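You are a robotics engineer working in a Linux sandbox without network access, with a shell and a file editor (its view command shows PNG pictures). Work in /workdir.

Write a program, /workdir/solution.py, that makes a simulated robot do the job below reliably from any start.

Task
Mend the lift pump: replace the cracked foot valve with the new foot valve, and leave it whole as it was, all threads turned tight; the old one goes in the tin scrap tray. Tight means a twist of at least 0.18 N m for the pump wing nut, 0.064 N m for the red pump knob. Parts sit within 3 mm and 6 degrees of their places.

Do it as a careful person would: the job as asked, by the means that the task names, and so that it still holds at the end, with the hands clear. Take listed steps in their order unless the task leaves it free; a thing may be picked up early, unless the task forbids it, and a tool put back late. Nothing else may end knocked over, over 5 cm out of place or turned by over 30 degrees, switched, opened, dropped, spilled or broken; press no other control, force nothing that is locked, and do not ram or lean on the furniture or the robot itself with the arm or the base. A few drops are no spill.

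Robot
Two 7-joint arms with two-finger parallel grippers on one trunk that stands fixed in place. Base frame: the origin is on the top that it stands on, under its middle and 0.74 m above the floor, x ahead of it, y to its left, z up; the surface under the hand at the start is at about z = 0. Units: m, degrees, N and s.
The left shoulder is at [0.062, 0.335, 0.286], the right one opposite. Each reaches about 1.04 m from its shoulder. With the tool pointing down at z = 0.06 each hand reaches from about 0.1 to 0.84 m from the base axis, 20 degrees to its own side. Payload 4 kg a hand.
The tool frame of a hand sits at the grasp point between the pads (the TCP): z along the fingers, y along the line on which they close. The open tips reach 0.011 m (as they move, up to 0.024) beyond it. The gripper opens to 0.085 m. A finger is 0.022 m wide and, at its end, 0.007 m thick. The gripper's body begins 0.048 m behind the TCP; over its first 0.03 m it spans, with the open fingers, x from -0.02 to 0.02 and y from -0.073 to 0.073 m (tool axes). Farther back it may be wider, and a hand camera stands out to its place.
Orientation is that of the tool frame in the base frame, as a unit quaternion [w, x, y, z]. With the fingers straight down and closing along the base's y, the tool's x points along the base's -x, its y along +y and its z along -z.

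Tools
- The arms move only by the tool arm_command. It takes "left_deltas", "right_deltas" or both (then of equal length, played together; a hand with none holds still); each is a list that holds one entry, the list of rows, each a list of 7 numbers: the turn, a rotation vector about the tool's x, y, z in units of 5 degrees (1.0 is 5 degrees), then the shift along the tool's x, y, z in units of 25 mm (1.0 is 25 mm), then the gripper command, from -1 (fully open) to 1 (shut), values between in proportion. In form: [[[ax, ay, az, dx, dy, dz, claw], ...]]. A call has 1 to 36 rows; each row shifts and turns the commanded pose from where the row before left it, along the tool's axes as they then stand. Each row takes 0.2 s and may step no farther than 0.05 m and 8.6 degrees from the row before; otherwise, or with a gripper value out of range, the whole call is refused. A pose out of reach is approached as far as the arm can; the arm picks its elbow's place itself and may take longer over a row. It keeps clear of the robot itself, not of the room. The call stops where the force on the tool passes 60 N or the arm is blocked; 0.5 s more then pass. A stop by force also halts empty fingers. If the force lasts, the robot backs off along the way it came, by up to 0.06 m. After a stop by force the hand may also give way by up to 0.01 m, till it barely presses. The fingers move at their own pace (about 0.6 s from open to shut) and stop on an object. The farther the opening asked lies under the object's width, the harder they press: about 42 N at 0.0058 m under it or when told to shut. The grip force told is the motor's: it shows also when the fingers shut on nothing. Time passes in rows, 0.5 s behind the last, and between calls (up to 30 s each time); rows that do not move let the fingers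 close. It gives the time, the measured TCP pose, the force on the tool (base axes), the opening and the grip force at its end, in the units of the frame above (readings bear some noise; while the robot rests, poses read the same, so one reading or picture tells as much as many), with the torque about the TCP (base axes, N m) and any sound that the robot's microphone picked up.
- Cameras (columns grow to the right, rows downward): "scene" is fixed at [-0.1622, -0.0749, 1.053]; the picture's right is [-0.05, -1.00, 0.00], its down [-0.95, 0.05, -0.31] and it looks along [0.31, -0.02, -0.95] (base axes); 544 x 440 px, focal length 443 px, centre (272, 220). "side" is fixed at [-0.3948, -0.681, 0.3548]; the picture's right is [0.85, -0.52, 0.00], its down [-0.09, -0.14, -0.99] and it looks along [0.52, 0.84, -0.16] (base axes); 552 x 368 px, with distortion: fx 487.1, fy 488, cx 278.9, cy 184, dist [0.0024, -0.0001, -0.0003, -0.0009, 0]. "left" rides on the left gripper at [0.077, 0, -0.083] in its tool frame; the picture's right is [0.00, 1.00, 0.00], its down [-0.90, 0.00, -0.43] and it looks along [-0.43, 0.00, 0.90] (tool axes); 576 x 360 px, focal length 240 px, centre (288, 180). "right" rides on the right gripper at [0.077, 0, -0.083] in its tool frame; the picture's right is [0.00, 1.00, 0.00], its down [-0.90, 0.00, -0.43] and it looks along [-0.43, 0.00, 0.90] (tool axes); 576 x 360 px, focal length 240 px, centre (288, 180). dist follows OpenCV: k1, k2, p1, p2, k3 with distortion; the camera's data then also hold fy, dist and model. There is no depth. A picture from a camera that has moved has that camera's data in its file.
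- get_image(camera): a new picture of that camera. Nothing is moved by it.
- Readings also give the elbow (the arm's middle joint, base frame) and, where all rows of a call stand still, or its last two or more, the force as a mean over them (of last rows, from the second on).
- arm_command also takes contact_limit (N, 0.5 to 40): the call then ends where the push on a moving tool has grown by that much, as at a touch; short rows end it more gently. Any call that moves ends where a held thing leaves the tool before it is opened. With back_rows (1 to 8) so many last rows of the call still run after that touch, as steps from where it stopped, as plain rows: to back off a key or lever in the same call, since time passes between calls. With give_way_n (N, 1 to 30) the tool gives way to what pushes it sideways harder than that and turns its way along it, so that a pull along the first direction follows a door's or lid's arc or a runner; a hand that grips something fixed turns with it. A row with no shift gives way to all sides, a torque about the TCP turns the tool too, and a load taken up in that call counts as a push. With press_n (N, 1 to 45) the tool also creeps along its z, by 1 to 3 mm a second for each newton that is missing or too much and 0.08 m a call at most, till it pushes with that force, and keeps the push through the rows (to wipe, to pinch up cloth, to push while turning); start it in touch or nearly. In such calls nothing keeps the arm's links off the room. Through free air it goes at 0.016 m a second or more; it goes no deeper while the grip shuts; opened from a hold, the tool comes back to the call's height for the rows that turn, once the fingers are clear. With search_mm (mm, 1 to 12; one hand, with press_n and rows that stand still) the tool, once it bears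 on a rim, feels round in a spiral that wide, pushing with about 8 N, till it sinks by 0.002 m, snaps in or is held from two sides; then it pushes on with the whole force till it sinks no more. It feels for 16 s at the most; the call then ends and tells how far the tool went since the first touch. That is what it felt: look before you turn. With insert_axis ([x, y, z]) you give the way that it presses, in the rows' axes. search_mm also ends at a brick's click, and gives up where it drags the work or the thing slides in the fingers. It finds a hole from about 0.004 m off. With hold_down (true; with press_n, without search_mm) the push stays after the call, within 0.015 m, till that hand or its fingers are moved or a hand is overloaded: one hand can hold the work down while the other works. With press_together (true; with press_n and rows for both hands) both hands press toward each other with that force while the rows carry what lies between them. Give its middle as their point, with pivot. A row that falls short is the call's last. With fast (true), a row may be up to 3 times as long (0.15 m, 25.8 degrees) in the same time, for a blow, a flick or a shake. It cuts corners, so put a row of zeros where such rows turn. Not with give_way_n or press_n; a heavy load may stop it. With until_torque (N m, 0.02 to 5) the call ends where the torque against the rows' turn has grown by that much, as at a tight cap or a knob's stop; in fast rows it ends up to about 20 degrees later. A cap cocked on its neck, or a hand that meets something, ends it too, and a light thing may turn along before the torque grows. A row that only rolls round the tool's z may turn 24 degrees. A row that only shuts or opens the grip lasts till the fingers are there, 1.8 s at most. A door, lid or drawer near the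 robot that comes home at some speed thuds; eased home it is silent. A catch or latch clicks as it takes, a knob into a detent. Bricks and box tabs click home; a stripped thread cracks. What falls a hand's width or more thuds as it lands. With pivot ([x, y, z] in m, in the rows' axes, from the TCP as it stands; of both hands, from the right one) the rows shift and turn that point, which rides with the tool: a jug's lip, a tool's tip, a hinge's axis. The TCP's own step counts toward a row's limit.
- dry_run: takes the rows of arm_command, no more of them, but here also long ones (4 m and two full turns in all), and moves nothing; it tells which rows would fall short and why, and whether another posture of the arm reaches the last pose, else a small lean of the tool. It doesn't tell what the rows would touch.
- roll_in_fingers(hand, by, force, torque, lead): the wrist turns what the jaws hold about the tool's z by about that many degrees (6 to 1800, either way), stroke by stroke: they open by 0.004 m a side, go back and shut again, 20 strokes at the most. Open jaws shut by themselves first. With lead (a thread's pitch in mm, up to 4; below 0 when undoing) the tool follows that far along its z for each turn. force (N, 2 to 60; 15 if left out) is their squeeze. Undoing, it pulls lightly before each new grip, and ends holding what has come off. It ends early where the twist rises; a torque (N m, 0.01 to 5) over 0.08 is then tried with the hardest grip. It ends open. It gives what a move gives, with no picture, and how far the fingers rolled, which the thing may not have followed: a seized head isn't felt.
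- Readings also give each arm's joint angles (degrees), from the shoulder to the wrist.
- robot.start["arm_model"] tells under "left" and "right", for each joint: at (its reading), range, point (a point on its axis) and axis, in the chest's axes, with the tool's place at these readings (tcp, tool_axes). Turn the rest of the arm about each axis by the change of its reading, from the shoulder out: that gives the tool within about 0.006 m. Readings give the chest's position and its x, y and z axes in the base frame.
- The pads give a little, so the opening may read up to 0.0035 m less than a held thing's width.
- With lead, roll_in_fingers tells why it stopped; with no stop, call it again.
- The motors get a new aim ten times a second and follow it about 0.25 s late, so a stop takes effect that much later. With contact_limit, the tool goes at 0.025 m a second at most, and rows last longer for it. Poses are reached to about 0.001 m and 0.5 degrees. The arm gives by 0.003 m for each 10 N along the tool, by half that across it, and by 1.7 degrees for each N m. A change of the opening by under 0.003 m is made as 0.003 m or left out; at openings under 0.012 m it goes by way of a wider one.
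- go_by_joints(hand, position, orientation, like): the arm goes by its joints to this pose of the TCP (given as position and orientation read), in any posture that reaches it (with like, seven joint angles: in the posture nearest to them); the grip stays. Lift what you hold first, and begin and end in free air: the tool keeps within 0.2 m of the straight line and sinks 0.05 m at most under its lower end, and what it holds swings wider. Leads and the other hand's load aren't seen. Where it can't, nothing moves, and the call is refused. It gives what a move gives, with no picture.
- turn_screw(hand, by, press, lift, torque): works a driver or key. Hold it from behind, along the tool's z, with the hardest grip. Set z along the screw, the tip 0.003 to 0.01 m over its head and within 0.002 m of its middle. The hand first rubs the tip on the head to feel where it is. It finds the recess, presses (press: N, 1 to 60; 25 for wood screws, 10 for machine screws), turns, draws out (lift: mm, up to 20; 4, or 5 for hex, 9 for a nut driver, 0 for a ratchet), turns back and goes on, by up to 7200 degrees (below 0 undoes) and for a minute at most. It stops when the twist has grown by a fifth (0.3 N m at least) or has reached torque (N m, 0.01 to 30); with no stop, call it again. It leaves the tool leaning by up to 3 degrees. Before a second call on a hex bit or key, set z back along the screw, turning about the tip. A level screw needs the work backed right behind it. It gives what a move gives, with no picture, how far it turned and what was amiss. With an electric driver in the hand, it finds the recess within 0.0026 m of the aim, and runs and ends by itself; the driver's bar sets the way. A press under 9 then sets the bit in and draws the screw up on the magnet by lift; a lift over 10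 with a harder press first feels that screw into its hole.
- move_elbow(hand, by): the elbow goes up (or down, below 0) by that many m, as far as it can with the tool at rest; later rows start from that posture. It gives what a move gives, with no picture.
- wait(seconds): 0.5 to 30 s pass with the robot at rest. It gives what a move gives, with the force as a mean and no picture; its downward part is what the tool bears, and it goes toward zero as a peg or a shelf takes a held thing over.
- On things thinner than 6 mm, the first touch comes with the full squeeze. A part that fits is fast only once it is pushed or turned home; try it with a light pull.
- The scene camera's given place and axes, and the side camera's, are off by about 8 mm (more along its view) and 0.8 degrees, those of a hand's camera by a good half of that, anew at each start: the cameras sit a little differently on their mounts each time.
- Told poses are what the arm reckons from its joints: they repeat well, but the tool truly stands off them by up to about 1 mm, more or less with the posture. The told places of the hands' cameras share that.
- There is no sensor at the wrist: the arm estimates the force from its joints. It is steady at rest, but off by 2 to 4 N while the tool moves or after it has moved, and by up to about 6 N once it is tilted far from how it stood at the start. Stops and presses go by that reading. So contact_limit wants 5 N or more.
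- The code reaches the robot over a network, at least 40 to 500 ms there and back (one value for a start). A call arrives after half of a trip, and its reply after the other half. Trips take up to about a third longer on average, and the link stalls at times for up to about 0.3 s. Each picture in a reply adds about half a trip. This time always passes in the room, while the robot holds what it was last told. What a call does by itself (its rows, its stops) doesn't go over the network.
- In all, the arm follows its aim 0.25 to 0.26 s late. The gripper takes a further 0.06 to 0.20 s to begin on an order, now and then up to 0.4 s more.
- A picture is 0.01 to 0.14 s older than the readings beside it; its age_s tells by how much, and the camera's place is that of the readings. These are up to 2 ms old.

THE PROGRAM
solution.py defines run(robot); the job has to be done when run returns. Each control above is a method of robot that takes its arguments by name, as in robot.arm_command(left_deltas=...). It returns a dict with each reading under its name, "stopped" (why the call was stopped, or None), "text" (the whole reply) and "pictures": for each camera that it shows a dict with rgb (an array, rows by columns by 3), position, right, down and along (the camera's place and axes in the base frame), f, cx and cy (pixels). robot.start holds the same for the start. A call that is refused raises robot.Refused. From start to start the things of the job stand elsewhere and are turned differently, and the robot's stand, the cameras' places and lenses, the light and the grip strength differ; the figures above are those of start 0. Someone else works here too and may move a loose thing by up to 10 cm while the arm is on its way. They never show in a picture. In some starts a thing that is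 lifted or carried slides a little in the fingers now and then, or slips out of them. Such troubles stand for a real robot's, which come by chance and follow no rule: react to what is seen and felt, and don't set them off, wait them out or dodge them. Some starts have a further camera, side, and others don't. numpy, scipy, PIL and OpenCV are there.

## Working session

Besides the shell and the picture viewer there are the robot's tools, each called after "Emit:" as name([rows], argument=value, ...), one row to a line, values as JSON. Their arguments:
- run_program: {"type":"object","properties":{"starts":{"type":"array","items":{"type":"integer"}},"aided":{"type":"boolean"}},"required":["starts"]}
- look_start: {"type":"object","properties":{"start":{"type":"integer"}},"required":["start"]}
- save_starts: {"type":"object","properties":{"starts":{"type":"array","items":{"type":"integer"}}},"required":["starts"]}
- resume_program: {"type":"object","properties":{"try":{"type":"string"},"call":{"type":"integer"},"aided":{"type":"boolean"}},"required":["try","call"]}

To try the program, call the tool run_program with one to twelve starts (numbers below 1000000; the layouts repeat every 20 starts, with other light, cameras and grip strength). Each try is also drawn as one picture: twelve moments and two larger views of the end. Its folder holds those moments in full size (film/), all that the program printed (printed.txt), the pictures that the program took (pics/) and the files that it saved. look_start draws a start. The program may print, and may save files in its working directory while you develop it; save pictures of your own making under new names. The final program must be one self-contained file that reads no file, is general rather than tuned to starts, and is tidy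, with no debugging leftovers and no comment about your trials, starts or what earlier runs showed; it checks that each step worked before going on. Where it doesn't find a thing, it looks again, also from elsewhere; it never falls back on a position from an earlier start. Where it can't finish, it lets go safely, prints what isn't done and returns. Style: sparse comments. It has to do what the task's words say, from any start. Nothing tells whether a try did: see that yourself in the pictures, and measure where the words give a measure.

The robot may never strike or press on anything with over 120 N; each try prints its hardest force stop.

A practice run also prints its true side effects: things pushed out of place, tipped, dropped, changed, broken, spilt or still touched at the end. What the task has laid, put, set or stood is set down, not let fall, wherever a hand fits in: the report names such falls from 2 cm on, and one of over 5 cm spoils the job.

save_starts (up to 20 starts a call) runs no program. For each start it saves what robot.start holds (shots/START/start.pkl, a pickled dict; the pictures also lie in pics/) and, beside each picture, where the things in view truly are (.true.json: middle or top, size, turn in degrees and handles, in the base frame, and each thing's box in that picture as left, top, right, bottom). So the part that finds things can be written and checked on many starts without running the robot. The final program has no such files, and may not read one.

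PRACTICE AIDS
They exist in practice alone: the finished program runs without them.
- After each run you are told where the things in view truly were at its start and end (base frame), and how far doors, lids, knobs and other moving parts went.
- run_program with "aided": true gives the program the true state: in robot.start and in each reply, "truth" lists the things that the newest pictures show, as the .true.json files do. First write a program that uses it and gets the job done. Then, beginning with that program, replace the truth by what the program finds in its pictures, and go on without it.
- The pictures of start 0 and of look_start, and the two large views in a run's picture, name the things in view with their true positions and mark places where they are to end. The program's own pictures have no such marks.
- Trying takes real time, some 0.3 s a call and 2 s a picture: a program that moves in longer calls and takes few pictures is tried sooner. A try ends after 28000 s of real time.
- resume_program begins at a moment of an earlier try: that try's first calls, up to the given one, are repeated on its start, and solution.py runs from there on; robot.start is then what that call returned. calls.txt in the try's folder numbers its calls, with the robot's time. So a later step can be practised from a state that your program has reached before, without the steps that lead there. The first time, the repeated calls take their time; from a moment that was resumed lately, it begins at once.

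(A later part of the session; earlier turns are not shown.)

```bash
cd /workdir; wc -l src/*.py mock.py; cat src/a_base.py src/b_parts.py
```

```text
  202 src/a_base.py
  213 src/b_parts.py
  229 src/c_eyes.py
  116 src/d_room.py
  543 src/e_job.py
  148 mock.py
 1451 total
"""Mends the lift pump: strips it, swaps the foot valve, and builds it up again with its wing nuts tight."""
import copy
import re

import cv2
import numpy as np
from scipy.spatial.transform import Rotation

UP = np.array([0.0, 0.0, 1.0])
DOWN = np.diag([-1.0, 1.0, -1.0])
OPEN, TIP = 0.085, 0.024
UPPER, FORE, WRIST = 0.4208, 0.3143, 0.3095
NEAR, FAR = 0.25, 0.718
SHORT = 'the arm falls short'


class Failed(Exception):
    """A step that cannot be done."""


class Retry(Failed):
    """A step that went wrong and can be begun again."""


def turn(vector):
    return Rotation.from_rotvec(np.radians(vector)).as_matrix()


def turn_of(R):
    return np.degrees(Rotation.from_matrix(R).as_rotvec())


def spun(yaw):
    return turn(UP * yaw)


def upright(yaw, lean=0.0):
    return spun(yaw) @ DOWN @ turn([0, lean, 0])


def heading(deg):
    return np.array([np.cos(np.radians(deg)), np.sin(np.radians(deg)), 0.0])


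def bearing(v):
    return float(np.degrees(np.arctan2(v[1], v[0])))


def wrap(deg, span=360.0):
    return (deg + span / 2) % span - span / 2


def at(p, z):
    return np.array([p[0], p[1], z])


def apart(a, b):
    return float(np.hypot(a[0] - b[0], a[1] - b[1]))


def angle_of(cosine):
    return float(np.degrees(np.arccos(np.clip(cosine, -1, 1))))


def tilt(R):
    return angle_of(R[2, 2])


def yaw_lean(R):
    """Splits an orientation into a turn about the vertical and a following lean."""
    axis = np.cross(UP, R[:, 2])
    lean = axis / max(np.linalg.norm(axis), 1e-9) * tilt(R)
    return bearing((turn(-lean) @ R)[:, 0]), lean


def nearest_on(a, b, p):
    return a + (b - a) * np.clip((p - a) @ (b - a) / max((b - a) @ (b - a), 1e-12), 0, 1)


class Arm:
    """One arm. `aim` is the commanded pose, from which rows are reckoned; `p` and `R` are the measured one."""

    def __init__(self, robot, side):
        self.robot, self.side = robot, side
        self.sign = 1 if side == 'right' else -1
        self.shoulder = np.array([0.062, -0.335 * self.sign, 0.286])
        self.width, self.load, self.folded, self.calibrated = OPEN, None, False, False
        self.note(robot.start)
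        self.aim, self.aim_R, self.free_moves, self.rows_done = self.p, self.R, 0, 0

    def note(self, reply):
        w, x, y, z = reply[self.side + '_orientation']
        self.p, self.R = np.array(reply[self.side + '_position'], float), Rotation.from_quat([x, y, z, w]).as_matrix()
        self.force, self.gap, self.joints, self.elbow = (reply[self.side + key] for key in ('_wrist_force', '_finger_gap', '_joint angles', '_elbow'))
        if self.load:
            self.load.pose = self.load.pose_in(self.p, self.R)
        return reply['stopped']

    def roll(self, p, R):
        """The last joint's angle at this pose, with the elbow straight up."""
        return wrap(180 + self.sign * (yaw_lean(R @ DOWN)[0] - bearing(p - self.shoulder)))

    def posture(self, p, R):
        """The joint angles for this pose with the elbow straight up."""
        wrist = p - WRIST * R[:, 2] - self.shoulder
        far, out = np.linalg.norm(wrist), heading(bearing(wrist))
        upper = angle_of(wrist[2] / far) - angle_of((UPPER**2 + far**2 - FORE**2) / (2 * UPPER * far))
        elbow = 180 - angle_of((UPPER**2 + FORE**2 - far**2) / (2 * UPPER * FORE))
        axis = np.cross(UP, out)
        forearm = turn(axis * (upper + elbow)) @ UP
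        bend = np.copysign(angle_of(forearm @ R[:, 2]), np.cross(forearm, R[:, 2]) @ axis)
        return [self.sign * bearing(out), upper, 0, elbow, 0, bend, self.roll(p, R)]

    def within_reach(self, p, R):
        """The nearest place at this height, on the line from the shoulder, that the arm gets to."""
        wrist = p - WRIST * R[:, 2] - self.shoulder
        level = np.hypot(*wrist[:2])
        return p + heading(bearing(wrist)) * (np.clip(level, NEAR, np.sqrt(max(FAR**2 - wrist[2]**2, NEAR**2))) - level)

    def reaches(self, p, R):
        return apart(self.within_reach(p, R), p) < 1e-6 and abs(self.posture(p, R)[5]) < 113 and abs(self.roll(p, R)) < 160

    def rows(self, stops, step):
        """Rows through the stops (place, orientation, opening), each with the pose that it aims at."""
        p, R, out = self.aim, self.aim_R, []
        for goal, goal_R, width in stops:
            p0, R0, spin = p, R, turn_of(R.T @ goal_R)
            n = max(1, int(np.ceil(max(np.linalg.norm(goal - p) / step, np.linalg.norm(spin) / 8.3) - 0.01)))
            for k in range(1, n + 1):
                shift = np.round(R.T @ (p0 + (goal - p0) * k / n - p), 4)
                twist = np.round(turn_of(R.T @ R0 @ turn(spin * k / n)), 1)
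                p, R = p + R @ shift, R @ turn(twist)
                out.append(([*map(float, twist / 5), *map(float, shift / 0.025), float(1 - 2 * width / OPEN)], p, R, width))
        return out

    def follow(self, stops, step=0.045, rehearse=False, **options):
        """Moves through the stops; returns why the move was cut short, or None."""
        rows = self.rows(stops, step)
        for first in range(0, len(rows), 36):
            part = rows[first:first + 36]
            deltas = {self.side + '_deltas': [[row[0] for row in part]]}
            if rehearse and self.side + ' hand would fall short' in self.robot.dry_run(**deltas):
                return SHORT
            why = self.note(self.robot.arm_command(**deltas, **options))
            last = re.search(r'row (\d+)', why or '')
            n = min(int(last.group(1)), len(part)) if last else len(part)
            line = [self.aim] + [row[1] for row in part]
            _, self.aim, self.aim_R, self.width = part[n - 1]
            self.rows_done = first + n
            if why and "on the row's line" in why:
                near = [nearest_on(line[i - 1], line[i], self.p) for i in range(max(1, n - 3), n + 1)]
                self.aim, self.free_moves = min(near, key=lambda q: np.linalg.norm(q - self.p)), 0
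            elif why or 'press_n' in options:
                self.aim, self.aim_R, self.free_moves = self.p, self.R, 0
            elif np.linalg.norm(self.p - self.aim) > 0.012:
                self.aim, self.aim_R, self.free_moves, why = self.p, self.R, 0, SHORT
            self.mind_load(why)
            if why:
                return why
        return None

    def mind_load(self, why):
        if self.load and (self.gap < 0.002 or 'left the tool' in (why or '')):
            part, self.load = self.load, None
            part.held, part.seen = None, False
            raise Retry('the %s slipped out' % part.name)

    def go(self, p=None, R=None, width=None, **options):
        return self.follow([(self.aim if p is None else p, self.aim_R if R is None else R,
                             self.width if width is None else width)], **options)

    def settle(self):
        """In free air: draws the reckoned aim toward the measured pose, and keeps the elbow up."""
        self.free_moves += 1
        gain = max(1 / self.free_moves, 0.2)
        self.aim, self.aim_R = self.aim + gain * (self.p - self.aim), turn(gain * turn_of(self.R @ self.aim_R.T)) @ self.aim_R
        sag = self.shoulder[2] + UPPER * np.cos(np.radians(self.posture(self.p, self.R)[1])) - self.elbow[2]
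        if sag > 0.04:
            self.mind_load(self.note(self.robot.move_elbow(hand=self.side, by=float(sag))))

    def swing(self, p, R):
        x, y, z, w = map(float, Rotation.from_matrix(R).as_quat())
        why = self.note(self.robot.go_by_joints(hand=self.side, position=[*map(float, p)], orientation=[w, x, y, z],
                                                like=[*map(float, self.posture(p, R))]))
        self.aim, self.aim_R, self.free_moves = (self.p, self.R, 0) if why else (p, R, 4)
        self.mind_load(why)
        if why:
            raise Retry('the arm was stopped: ' + why)

    # The arm folds and unfolds straight ahead of its shoulder, so that the elbow never swings out sideways.
    @property
    def ready(self):
        return at(self.shoulder + [0.33, 0, 0], 0.40), upright(180)

    def fold(self):
        R = upright(180, 65)
        self.swing(at(self.shoulder + [0.14, 0, 0], 0.74) + WRIST * R[:, 2], R)
        self.folded = True

    def unfold(self):
        self.swing(*self.ready)
        self.folded = False


# Sizes of the pump; its frame has x along the studs and the spout towards -y.
STUD, STUD_TOP, SEAT_Z, COVER_Z, PISTON_Z = 0.056, 0.150, 0.030, 0.142, 0.052
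PITCH, THREAD = 0.001, 6 * 360
TRAY_FLOOR = 0.004
GREEN, RED, BRASS, BLACK, PLAIN = range(5)


def box(length, width, low, high, x=0.0, y=0.0):
    return np.array([(x + a * length / 2, y + b * width / 2, z) for a in (-1, 1) for b in (-1, 1) for z in (low, high)])


def turned(*rings, x=0.0, y=0.0):
    return np.array([radius * heading(a) + (x, y, z) for radius, z in rings for a in range(0, 360, 18)])


def tube(radius, *ends):
    ring = turned((radius, 0))[::2]
    return np.vstack([ring[:, order] + end for end in ends for order in ([0, 1, 2], [0, 2, 1], [2, 0, 1])])


def centre_of(points):
    return (points.min(0) + points.max(0)) / 2


class Thing:
    """Convex, coloured shapes in a frame whose origin is the middle of the thing's foot. The first one marks it."""
    rests, turns, held = [(0, 0)], 12, None

    def __init__(self, name, shapes):
        self.name, self.shapes = name, shapes
        self.p, self.R, self.seen = np.zeros(3), np.eye(3), False

    @property
    def pose(self):
        return self.p, self.R

    @pose.setter
    def pose(self, pose):
        self.p, self.R = pose

    @property
    def yaw(self):
        return yaw_lean(self.R)[0]

    @property
    def points(self):
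        return np.vstack([points for points, _ in self.shapes])

    def placed(self, pose=None):
        p, R = pose or self.pose
        return [(p + points @ R.T, colour) for points, colour in self.shapes]

    def bulk(self):
        return [points for points, _ in self.placed()]

    def posed(self, p, R):
        twin = copy.copy(self)
        twin.pose = p, R
        return twin

    def ways(self):
        """Copies of the thing in each of the ways that it can rest."""
        return [self.posed(self.p, turn([lying, 0, 0]) @ spun(rolled)) for lying, rolled in self.rests]


class Stand(Thing):
    def __init__(self):
        studs = [(turned((radius, low), (radius, high), x=x), PLAIN) for x in (STUD, -STUD)
                 for radius, low, high in ((0.006, SEAT_Z, 0.132), (0.003, 0.132, STUD_TOP))]
        super().__init__('pump', [(box(0.143, 0.071, 0.018, SEAT_Z), GREEN), (box(0.197, 0.118, 0, 0.015), RED), *studs])


class Tray(Thing):
    def __init__(self):
        super().__init__('scrap tray', [])

    def bulk(self):
        walls = [box(0.1, 0.003, 0, 0.024, y=y) for y in (0.044, -0.044)] + [box(0.003, 0.09, 0, 0.024, x=x) for x in (0.049, -0.049)]
        return [self.p + points @ self.R.T for points in walls + [box(0.1, 0.09, 0, TRAY_FLOOR)]]


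class Leaflet(Thing):
    """The leaning sheet, known by the places of its coloured drawings."""
    turns = 24

    def __init__(self):
        drawings = [(63, 139, -136, -102, GREEN), (49, 59, -148, -90, RED), (143, 153, -148, -90, RED), (59, 143, -99, -90, RED),
                    (59, 143, -148, -140, RED), (144, 162, -41, -24, RED), (49, 153, -164, -163, PLAIN)]
        super().__init__('leaflet', [(self.patch(*edges), colour) for *edges, colour in drawings])

    @staticmethod
    def patch(left, right, low, high):
        return np.array([(u, 0.589 * v, 132.5 + 0.808 * v) for u in (left, right) for v in (low, high)]) / 1000

    def bulk(self):
        strips = [self.patch(-210, 210, v, v + 41) for v in range(-164, 164, 41)]
        return [self.p + np.vstack([points, points * (1, 1, 0)]) @ self.R.T for points in strips]


LEANS = (0, 4, -4, 10, -10, 18, -18, 26, -26, 34, -34)
STEEPEST = 65


class Part(Thing):
    """A loose part whose place on the pump is `home`.

    Standing, it is gripped across `width` with the fingertips at the height `tips`; lying, at its `waist`.
    `play` tells by how many degrees it is seen to tilt and to turn in the fingers.
    """

    def __init__(self, name, shapes, home):
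        super().__init__(name, shapes)
        self.home = np.array(home, float)

    @property
    def stands(self):
        return tilt(self.R) < 8

    @property
    def hover(self):
        """How far above its grip the fingers are clear of it."""
        return max(self.points[:, 2].max() - self.tips + 0.025, 0.05)

    def at_home(self, stand):
        return self.posed(stand.p + stand.R @ self.home, stand.R)

    def pose_in(self, p, R):
        offset, rotation = self.held
        return p + R @ offset, R @ rotation

    def tool_for(self, p, R):
        """The tool pose that brings the held part to this pose."""
        offset, rotation = self.held
        return p - R @ rotation.T @ offset, R @ rotation.T

    def lean_needed(self, R):
        """The tool's lean that stands the part up if it is gripped with this orientation."""
        x, _, z = R.T @ self.R[:, 2]
        return (np.degrees(np.arctan2(x, -z)) + 150) % 360 - 150

    def grasps(self):
        """Tool poses that grip the part as it stands or lies, each with a cost."""
        if self.stands:
            tools = [(upright(self.yaw + yaw, lean), abs(np.sin(np.radians(lean)))) for yaw in self.grips for lean in LEANS]
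            return [(self.p + UP * (self.tips + 0.009 * slant) - TIP * R[:, 2], R, 0) for R, slant in tools]
        axis, floor, found = self.R[:, 2], self.p[2] + (self.points @ self.R[2]).min(), []
        waist = self.p + axis * (self.waist if tilt(self.R) < 140 else self.points[:, 2].max() - self.waist)
        for yaw in (0, 8, -8, 180):
            for lean in (0, 12, -12, 25, -25):
                R = upright(bearing(axis) + 180 + yaw, lean)
                tips = waist + R[:, 2] * self.width / 4
                tips[2] = max(tips[2], floor + 0.0015 + 0.011 * abs(np.sin(np.radians(lean))))
                left = max(self.lean_needed(R) - STEEPEST, -25 - self.lean_needed(R), 0)
                found.append((tips - TIP * R[:, 2], R, left / 2 + abs(wrap(yaw, 180)) / 2))
        return found


class Nut(Part):
    tips, waist, width, grips, play = 0.003, 0.0145, 0.0147, (0, 180), (0, 8)
    rests = [(0, 0), (90, 0), (117, 0)]

    def __init__(self, name, x):
        outline = (7.5, 3.2), (17, 8.6), (19, 16), (17.8, 21.5), (10.3, 21.5), (7.5, 10.7)
        wing = np.array([(r, y, z) for r, z in outline for y in (-1.6, 1.6)]) / 1000
        super().__init__(name, [(turned((0.0076, 0), (0.0076, 0.011)), BRASS), (wing, BRASS), (wing * (-1, 1, 1), BRASS)], (x, 0, COVER_Z))
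        self.undone = 0.0  # degrees up its thread; None when it is off

    @property
    def opening(self):
        return 0.034 if self.stands else 0.056


class Valve(Part):
    tips, waist, width, opening, grips, play = 0.008, 0.0175, 0.018, 0.045, range(0, 360, 15), (0, 0)
    rests = [(0, 0), (112, 0), (180, 0)]

    def __init__(self, name, colour):
        super().__init__(name, [(turned((0.0157, 0), (0.0157, 0.0045)), colour), (turned((0.009, 0.0045), (0.009, 0.022)), colour)], (0, 0, SEAT_Z))


class Barrel(Part):
    tips, waist, width, opening, grips, play = 0.069, 0.08, 0.049, 0.075, (35, 145), (4, 1)
    rests = [(0, 0), (90, 60), (90, -60), (90, 180), (180, 0)]

    def __init__(self):
        bend = (0, -0.0485, 0.058)
        super().__init__('barrel', [(turned((0.024, 0), (0.025, 0.09)), BRASS), (tube(0.0072, (0, -0.025, 0.058), bend), BRASS),
                                    (tube(0.0072, bend, (0, -0.056, 0.043)), BRASS)], (0, 0, SEAT_Z))


class Plunger(Part):
    """The plunger with its knob, and the cover that slides on its rod."""
    tips, waist, width, opening, grips, play = 0.132, 0.146, 0.038, 0.065, (90, 270), (4, 3)
    HANGING, FITTED = 0.049, COVER_Z - PISTON_Z

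    def __init__(self):
        super().__init__('plunger', [], (0, 0, PISTON_Z))
        self.slide(self.HANGING)

    def slide(self, top, slant=0):
        cover, boss = (points @ turn([0, slant, 0]).T + UP * top for points in (box(0.136, 0.052, -0.01, 0), turned((0.0125, 0), (0.0125, 0.01))))
        self.shapes = [(cover, GREEN), (boss, BRASS), (turned((0.0195, 0), (0.0195, 0.039)), PLAIN), (turned((0.005, top + 0.01), (0.005, 0.127)), PLAIN),
                       (turned((0.012, 0.127), (0.019, 0.14), (0.019, 0.151), (0.013, 0.158)), RED)]
        return self

    def at_home(self, stand):
        return super().at_home(stand).slide(self.FITTED)

    def ways(self):
        lying = [self.posed(self.p, turn([90, 0, 0])).slide(top) for top in np.linspace(self.HANGING, 0.117, 7)]
        return [self.posed(self.p, np.eye(3)).slide(self.HANGING)] + lying
```

```bash
cd /workdir; cat src/c_eyes.py src/d_room.py
```

```text
def ramp(x, low, high):
    return np.clip((x - low) / (high - low), 0, 1)


def fingers(gap):
    """The gripper's outline in the tool frame."""
    tip = TIP - 0.013 * (gap / OPEN) ** 2.5
    shapes = [box(0.05, 0.15, -0.075, -0.055)]
    for s in (1, -1):
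        shapes += [box(0.022, 0.008, tip - 0.038, tip, y=s * (gap / 2 + 0.004)),
                   np.vstack([box(0.016, 0.004, tip - 0.004, tip - 0.004, y=s * (gap / 2 + 0.008)), box(0.016, 0.016, tip - 0.045, tip - 0.03, y=s * (gap / 2 + 0.009))]),
                   np.vstack([box(0.039, 0.024, tip - 0.05, tip - 0.036, y=s * (gap / 2 + 0.01)), box(0.039, 0.06, -0.06, -0.06, y=s * 0.04)])]
    return shapes


class View:
    """A picture, split into how green, red, brassy and black each pixel is beside the table."""

    def __init__(self, picture, mount, cover):
        rgb = picture['rgb']
        lens = np.array([[picture['f'], 0, picture['cx']], [0, picture.get('fy', picture['f']), picture['cy']], [0, 0, 1]], float)
        if picture.get('dist') is not None:
            rgb = cv2.undistort(rgb, lens, np.array(picture['dist'], float))
        self.focal, self.middle, self.size = lens.diagonal()[:2], lens[:2, 2], np.array(rgb.shape[1::-1])
        self.told = np.array(picture['position'], float), np.array([picture[k] for k in ('right', 'down', 'along')], float).T
        self.mount, self.cover = mount, cover
        rgb = cv2.GaussianBlur(rgb.astype(np.float32), (0, 0), 0.6)
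        log = np.log(rgb + 12)
        red, yellow, self.light = log[..., 0] - log[..., 1], log[..., 1] - log[..., 2], log[..., 1]
        table = (rgb[..., 1] > 70) & (rgb.max(2) < 240) & (np.abs(red - 0.07) < 0.17) & (np.abs(yellow - 0.22) < 0.22)
        if table.any():
            red, yellow, self.light = (c - np.median(c[table]) for c in (red, yellow, self.light))
        strong, brassy = np.hypot(red, yellow), ramp(np.degrees(np.arctan2(yellow, red)), 28, 42)
        green = ramp(-red, 0.16, 0.36)
        self.colours = np.dstack([green, ramp(red, 0.12, 0.4) * (1 - brassy), ramp(strong, 0.1, 0.4) * ramp(yellow, 0.08, 0.25) * brassy * (1 - green),
                                  ramp(-self.light, 0.6, 1.0) * (1 - ramp(strong, 0.3, 0.45))]).astype(np.float32)
        self.glare = (ramp(rgb[..., 1], 215, 235) * (1 - self.colours[..., BRASS])).astype(np.float32)

    def frame(self, mount=None):
        mount = self.mount if mount is None else mount
        eye, axes = self.told
        return eye + axes @ mount[:3], axes @ turn(mount[3:])

    def project(self, points, frame=None):
        eye, axes = frame or self.frame()
        q = (points - eye) @ axes
        return self.middle + self.focal * q[..., :2] / np.maximum(q[..., 2:], 0.005)

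    def ground(self, pixel, z):
        eye, axes = self.frame()
        ray = axes @ np.append((pixel - self.middle) / self.focal, 1)
        return eye + ray * (z - eye[2]) / min(ray[2], -0.05)


class Window:
    """A piece of a view in which shapes are drawn and compared with the picture."""
    FINE = 3
    INK = [tuple(255 * row) for row in np.eye(5)[:, :4]]

    def __init__(self, view, points, margin, pixels, others, hidden):
        px = view.project(points)
        margin = 4 + margin * np.ptp(px, axis=0).max()
        self.view, self.low = view, np.clip(np.floor(px.min(0) - margin), 0, view.size - 4).astype(int)
        self.high = np.clip(np.ceil(px.max(0) + margin), self.low + 4, view.size).astype(int)
        span = self.high - self.low
        self.size = np.maximum(np.round(span * min(1, pixels / span.max())), 2).astype(int)
        self.scale = self.size / span
        self.seen, glare = (cv2.resize(layer[self.low[1]:self.high[1], self.low[0]:self.high[0]], tuple(self.size), interpolation=cv2.INTER_AREA)
                            for layer in (view.colours, view.glare))
        self.others = []
        covered = self.draw([(points, GREEN) for points in view.cover + hidden])[..., GREEN]
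        self.weight = np.dstack([1 - cv2.dilate(covered, np.ones((3, 3)))] * 4)
        self.weight[..., BRASS] *= 1 - glare
        self.others = [shape for shape in others if self.shows(shape[0])]

    def shows(self, points):
        px = self.view.project(points)
        return (px.max(0) > self.low).all() and (px.min(0) < self.high).all()

    def draw(self, shapes, mount=None):
        frame = self.view.frame(mount)
        canvas = np.zeros((*self.size[::-1] * self.FINE, 4), np.uint8)
        for points, colour in sorted(self.others + shapes, key=lambda shape: shape[0][:, 2].max()):
            px = (self.view.project(points, frame) - self.low) * self.scale * self.FINE - 0.5
            cv2.fillConvexPoly(canvas, cv2.convexHull(np.round(np.clip(px, -3e4, 3e4) * 8).astype(np.int32)), self.INK[colour], cv2.LINE_8, 3)
        return cv2.resize(canvas, tuple(self.size), interpolation=cv2.INTER_AREA).astype(np.float32) / 255

    def miss(self, shapes, mount=None):
        channels = sorted({colour for _, colour in shapes} - {PLAIN})
        return ((self.draw(shapes, mount) - self.seen) * self.weight)[..., channels]

    def match(self, shapes):
        """How much of the unexplained colour here the shapes explain: 1 at best, below 0 if they are not there."""
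        coloured = [shape for shape in shapes if shape[1] != PLAIN]
        bare = (((self.draw([]) - self.seen) * self.weight)[..., sorted({colour for _, colour in coloured})] ** 2).sum()
        area = max(cv2.contourArea(cv2.convexHull((self.view.project(points) * self.scale).astype(np.float32))) for points, _ in coloured)
        return float((bare - (self.miss(shapes) ** 2).sum()) / max(bare, 0.5 * area, 1))


# Ways in which a fit may move a thing: each row is a likely shift and turn.
LEVEL = np.diag([0.01, 0.01, 0, 0, 0, 20])
FREE = np.diag([0.01, 0.01, 0.01, 15, 15, 20])
MOUNT = np.array([0.005, 0.005, 0.012, 0.6, 0.6, 0.6])


class Eyes:
    def __init__(self, robot, room, arms):
        self.robot, self.room, self.arms = robot, room, arms
        self.mounts = {camera: np.zeros(6) for camera in ('scene', 'left', 'right')}

    def look(self, arm=None):
        camera = arm.side if arm else 'scene'
        hand = np.vstack([box(0.04, 0.12, 0, TIP), box(0.14, 0.16, -0.2, -0.05, x=0.04)])
        cover = [a.p + points @ a.R.T for a in ([arm] if arm else self.arms) for points in (fingers(a.gap) if arm else [hand])]
        return View(self.robot.get_image(camera=camera)['pictures'][camera], self.mounts[camera], cover)

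    def window(self, view, thing, points, margin, pixels):
        others = [other for other in self.room.known() if not thing or other.name != thing.name]
        hidden = [points for other in others if isinstance(other, Leaflet) for points in other.bulk()]
        return Window(view, points, margin, pixels, [shape for other in others for shape in other.placed()], hidden)

    def whole(self, view, thing=None):
        eye, axes = view.frame()
        return self.window(view, thing, eye + np.array([(-2, -2, 1), (2, 2, 1)]) @ axes.T, 0, 1000)

    def match(self, thing, views):
        points = thing.p + thing.points @ thing.R.T
        return float(np.mean([self.window(view, thing, points, 0.12, 120).match(thing.placed()) for view in views]))

    def best(self, things, views):
        """The best match among these guesses, and that guess."""
        return max([(self.match(thing, views), k, thing) for k, thing in enumerate(things)], default=(0, 0, None))[::2]

    def fit(self, thing, views, moves=LEVEL, pivot=None, calibrate=False, stages=(36, 80, 200)):
        """A copy of the thing, moved until its drawing covers what is seen. Calibrating also corrects the camera's mount."""
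        moves, mount = moves[np.abs(moves).any(1)], views[0].mount
        pivot = thing.p + thing.R @ centre_of(thing.points) if pivot is None else pivot
        radius = np.linalg.norm(thing.p + thing.points @ thing.R.T - pivot, axis=1).max()
        distance, n = np.linalg.norm(pivot - views[0].told[0]), len(moves)
        sizes = np.linalg.norm(moves[:, :3], axis=1) + np.radians(np.linalg.norm(moves[:, 3:], axis=1)) * radius
        x = np.zeros(n)
        if calibrate:
            x, sizes = np.append(x, mount / MOUNT), np.concatenate([sizes, MOUNT[:3], np.radians(MOUNT[3:]) * distance])

        def moved(x):
            shift, spin = x[:n] @ moves[:, :3], turn(x[:n] @ moves[:, 3:])
            return pivot + shift + spin @ (thing.p - pivot), spin @ thing.R

        def misses(x):
            shapes = thing.placed(moved(x))
            return np.concatenate([cv2.GaussianBlur(w.miss(shapes, x[n:] * MOUNT if calibrate else None), (0, 0), 1.2).ravel() for w in windows])

        for pixels in stages:
            p, R = moved(x)
            windows = [self.window(view, thing, p + thing.points @ R.T, 0.05 + 8 / pixels, pixels) for view in views]
            prior = windows[0].scale.min()
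            steps = 0.7 * distance / (views[0].focal[0] * prior) / sizes
            for _ in range(6):
                J = np.array([(misses(x + d) - misses(x - d)) / (2 * d.sum()) for d in np.diag(steps)], float)
                dx = np.linalg.solve(J @ J.T + prior * np.eye(len(x)), -J @ misses(x) - prior * x)
                before, x = x, min([x + dx * k for k in (0, 0.5, 1, 2)], key=lambda t: (misses(t) ** 2).sum() + prior * t @ t)
                if calibrate:
                    mount[:] = x[n:] * MOUNT
                if np.abs((x - before) / steps).max() < 0.2:
                    break
        return thing.posed(*moved(x))

    def blobs(self, view, thing, allowed):
        """The middles of the patches in the thing's colour that nothing known explains."""
        (points, colour), (eye, axes), whole = thing.shapes[0], view.frame(), self.whole(view, thing)
        spare = whole.seen[..., colour] * whole.weight[..., 0] * (1 - cv2.dilate(whole.draw([])[..., colour], np.ones((5, 5))))
        mask = cv2.morphologyEx((spare > 0.4).astype(np.uint8), cv2.MORPH_CLOSE, np.ones((3, 3)))
        _, _, stats, middles = cv2.connectedComponentsWithStats(mask)
        found = []
        for area, pixel in zip(stats[1:, cv2.CC_STAT_AREA], middles[1:] + 0.5):
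            spot = view.ground(pixel, centre_of(points)[2])
            share = area / np.prod(np.sort(np.ptp(points, axis=0))[1:] * view.focal / ((spot - eye) @ axes[:, 2]))
            if 0.1 < share < 8 and self.room.holds(spot) and allowed(spot):
                found.append((abs(np.log(share)), len(found), pixel))
        return [pixel for _, _, pixel in sorted(found)[:6]]

    def search(self, thing, views, allowed=lambda spot: True):
        """The best match for the thing, standing or lying anywhere in the first view, and a copy of it in that pose."""
        view, guesses = views[0], []
        for pixel in self.blobs(view, thing, allowed):
            for way in thing.ways():
                mark = centre_of(way.shapes[0][0])
                height, reach = (way.R @ mark)[2] - (way.points @ way.R[2]).min(), np.linalg.norm(way.points - mark, axis=1).max()
                for floor in self.room.floors(lambda z: view.ground(pixel, z + height)):
                    spot = view.ground(pixel, floor + height)
                    windows = [self.window(v, thing, spot + tube(reach, (0, 0, 0)), 0, 5 * thing.turns) for v in views]
                    turns = [spun(yaw) @ way.R for yaw in np.arange(thing.turns) * 360 / thing.turns]
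                    ranked = [(sum(w.match(way.placed((spot - R @ mark, R))) for w in windows), len(guesses), k, way.posed(spot - R @ mark, R))
                              for k, R in enumerate(turns)]
                    guesses += sorted(ranked)[-2:]
        return self.best([self.fit(guess[-1], views, 2 * LEVEL, stages=(36, 80)) for guess in sorted(guesses)[-7:]], views)

    def tray(self, view, near, reach):
        """The best match for the tray's four dark walls within reach of a place, and its pose."""
        cell = 0.003
        n = int((reach + 0.08) / cell)
        grid = np.dstack([*np.mgrid[-n:n + 1, -n:n + 1] * cell, np.full((2 * n + 1,) * 2, 0.012)])
        whole = self.whole(view)
        clear = whole.weight[..., 0] * (1 - view.colours[..., :BLACK].max(2))
        light, best = np.dstack([view.light * clear, clear]), (0, None)

        def cells(length):
            return int(round(length / cell))

        for yaw in range(0, 180, 10):
            spots = at(near, 0) + grid @ spun(yaw).T
            flat = cv2.remap(light, (view.project(spots) - 0.5).astype(np.float32), None, cv2.INTER_LINEAR)
            sides = []
            for axis, half in ((0, 0.0465), (1, 0.0415)):
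                total, share = cv2.blur(flat, (cells(0.08) | 1, 1)[::1 - 2 * axis]).transpose(2, 0, 1)
                line = np.where(share > 0.4, total / np.maximum(share, 0.01), np.nan)
                near_by = [np.roll(line, cells(d), axis) for d in (-0.003, 0, 0.003)]
                wall = (np.min(near_by, 0) + np.mean(near_by, 0)) / 2
                for s in (1, -1):
                    outside, dark, inside = (np.roll(layer, s * cells(d), axis) for layer, d in ((line, half + 0.022), (wall, half), (line, half - 0.018)))
                    sides.append(np.nan_to_num(np.minimum(outside - dark, 2 * (inside - dark) + 0.15)))
            sides = np.sort(np.minimum(sides, 1), 0)
            score = (sides[0] + 2 * sides[1] + sides[2] / 2) / 3.5 * (np.hypot(grid[..., 0], grid[..., 1]) < reach) * self.room.holds(spots)
            k = np.unravel_index(np.argmax(score), score.shape)
            if score[k] > best[0]:
                best = float(score[k]), (at(spots[k], 0), spun(yaw))
        return best


FAN = np.array([heading(a) for a in range(0, 360, 15)])
BODY = [turned((0.05, 0), (0.05, 0.07)), box(0.18, 0.06, 0, 0.12, x=-0.02), box(0.14, 0.04, 0, 1.0, x=-0.07),
        *[turned((0.065, 0), (0.065, 0.75), x=0.06, y=y) for y in (0.33, -0.33)]]


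def hand_balls(width):
    balls = [(0, 0, -0.11, 0.04), (0, 0, -0.17, 0.048), (0, 0, -0.24, 0.048), (0, 0, -0.31, 0.055), (0.085, 0, -0.09, 0.025)]
    for s in (1, -1):
        balls += [(0, s * (width / 2 + 0.004), 0.013, 0.011), (0, s * (width / 2 + 0.008), -0.008, 0.013),
                  (0, s * (width / 3 + 0.026), -0.035, 0.02), (0, s * 0.05, -0.065, 0.022), (0.07, s * 0.025, -0.18, 0.03)]
    return np.array(balls)


class Blocks:
    """Shapes as upright prisms, each given by its top and by how far it extends in the fan's directions."""

    def __init__(self, shapes):
        self.extent = np.array([(points @ FAN.T).max(0) for points in shapes])
        self.top = np.array([points[:, 2].max() for points in shapes])

    def beside(self, points):
        return ((points @ FAN.T)[:, None] - self.extent).max(2)

    def gaps(self, p, R, widths, load=None):
        """Level and upright gaps between each piece of the hand or its load and each block, and the lowest point."""
        balls = np.vstack([hand_balls(width) for width in widths])
        centres, carried = p + balls[:, :3] @ R.T, load.posed(*load.pose_in(p, R)).bulk() if load else []
        near = np.vstack([centres @ FAN.T - balls[:, 3:]] + [(points @ FAN.T).min(0) for points in carried])
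        bottoms = np.append(centres[:, 2] - balls[:, 3], [points[:, 2].min() for points in carried])
        return (near[:, None] - self.extent).max(2), bottoms[:, None] - self.top, bottoms.min()

    def clearance(self, p, R, width):
        level, above, _ = self.gaps(p, R, [width])
        return np.maximum(level, above).min()

    def rise(self, p, R, widths, load=None):
        """How far the tool has to rise from this pose to pass safely over what is under it."""
        level, above, lowest = self.gaps(p, R, widths, load)
        return max(0, 0.02 - above[(level < 0.015) & (self.top < 0.5)].min(initial=1), 0.03 - lowest)


class Room:
    def __init__(self, stand, things):
        self.stand, self.things = stand, [stand, *things]

    def known(self, without=()):
        return [thing for thing in self.things if thing.seen and thing not in without]

    def blocks(self, without=()):
        return Blocks(BODY + [points for thing in self.known(without) if not thing.held for points in thing.bulk()])

    def holds(self, points, margin=0.0):
        """Whether the points lie on the work table, which is narrowest on the side of the spout."""
        if not self.stand.seen:
            return np.hypot(points[..., 0], points[..., 1]) < 0.9
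        q = (points - self.stand.p) @ self.stand.R
        return (q[..., 1] > margin - 0.35) & (np.abs(q[..., :2]).max(-1) < 0.58 - margin)

    def floors(self, spot_at):
        """The heights that a thing may rest on, given where it would be at each height."""
        blocks = self.blocks()
        tops = [top for k, top in enumerate(blocks.top) if k >= len(BODY) and blocks.beside(spot_at(top)[None])[0, k] < 0]
        return [0.0, *sorted(tops)[-2:]]

    def route(self, arm, goal, goal_R, width):
        """Stops round the shoulder from the arm's aim to the goal, no higher than what is on the way demands."""
        ends = []
        for p, R in ((arm.aim, arm.aim_R), (goal, goal_R)):
            az = bearing(p - arm.shoulder)
            ends.append(np.array([apart(p, arm.shoulder), az, az + arm.sign * (arm.roll(p, R) - 180), p[2], *yaw_lean(R @ DOWN)[1]]))
        a, b = ends
        swept = np.hypot(b[0] - a[0], np.radians(b[1] - a[1]) * max(a[0], b[0]))
        n = max(1, int(np.ceil(max(swept / 0.035, np.hypot(b[2] - a[2], np.linalg.norm(b[4:] - a[4:])) / 7.8))))
        blocks, widths, poses, need = self.blocks(), [arm.gap] if arm.load else np.linspace(arm.gap, width, 3), [], []
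        for t in np.linspace(0, 1, n + 1):
            r, az, yaw, z, *lean = a + (b - a) * t
            R = turn(lean) @ upright(yaw)
            p = at(arm.shoulder + r * heading(az), z)
            poses.append((p, R))
            need.append(z + blocks.rise(arm.within_reach(p, R), R, widths, arm.load))
        heights = np.minimum(np.maximum.accumulate(need), np.maximum.accumulate(need[::-1])[::-1])
        padded = np.pad(heights, 1, mode='edge')
        heights = np.maximum(heights, np.maximum(padded[:-2], padded[2:]) - 0.015)
        stops = [(arm.within_reach(at(p, z), R), R, width) for (p, R), z in zip(poses, heights)]
        if heights[0] > a[3] + 0.01:
            stops.insert(0, stops[0])
        if heights[-1] > b[3] + 0.002:
            stops += [stops[-1], (arm.within_reach(goal, goal_R), goal_R, width)]
        return stops

    def free_spot(self, part, arms):
        """The place nearest the pump where the part can stand with room for these arms' hands around it."""
        grid = np.dstack([*np.mgrid[-0.42:0.421:0.015, -0.42:0.421:0.015], np.zeros((57, 57))]).reshape(-1, 3) + self.stand.p
        grid, blocks = grid[self.holds(grid, 0.13)], self.blocks([part])
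        room = np.where(blocks.top > 0.06, 0.075, 0.05) + (0.04 if part.tips > 0.05 else 0)
        cost = np.linalg.norm(grid - self.stand.p, axis=1) + 10 * np.maximum(room - blocks.beside(grid), 0).max(1) + 10 * np.maximum(0.05 - grid[:, 0], 0)
        for arm in arms:
            cost += 20 * np.maximum(np.abs(np.hypot(*(grid - arm.shoulder)[:, :2].T) - 0.455) - 0.155, 0)
        return grid[np.argmin(cost)]

    def far_spot(self, arm, lean):
        """A place and a tool pose, pointing away from the shoulder, for setting a part down with the hand almost level."""
        blocks, ranked = self.blocks(), []
        for az in range(-20, 91, 5):
            R = upright(180 + arm.sign * az, lean)
            for r in np.arange(0.3, 0.6, 0.02) + WRIST * np.sin(np.radians(lean)):
                spot = at(arm.shoulder + r * heading(arm.sign * az), 0)
                tool = spot + UP * arm.load.waist
                if self.holds(spot, 0.1) and arm.reaches(tool, R) and arm.reaches(tool + 0.2 * UP, R):
                    free = min(blocks.clearance(tool, R, arm.load.opening), blocks.beside(spot[None]).min() - (0.09 if arm.load.tips > 0.05 else 0.05))
                    ranked.append((r - 10 * min(free, 0.03), len(ranked), free, spot, R))
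        if not ranked or min(ranked)[2] < 0:
            raise Failed('there is no room to stand the %s up' % arm.load.name)
        return min(ranked)[3:]
```

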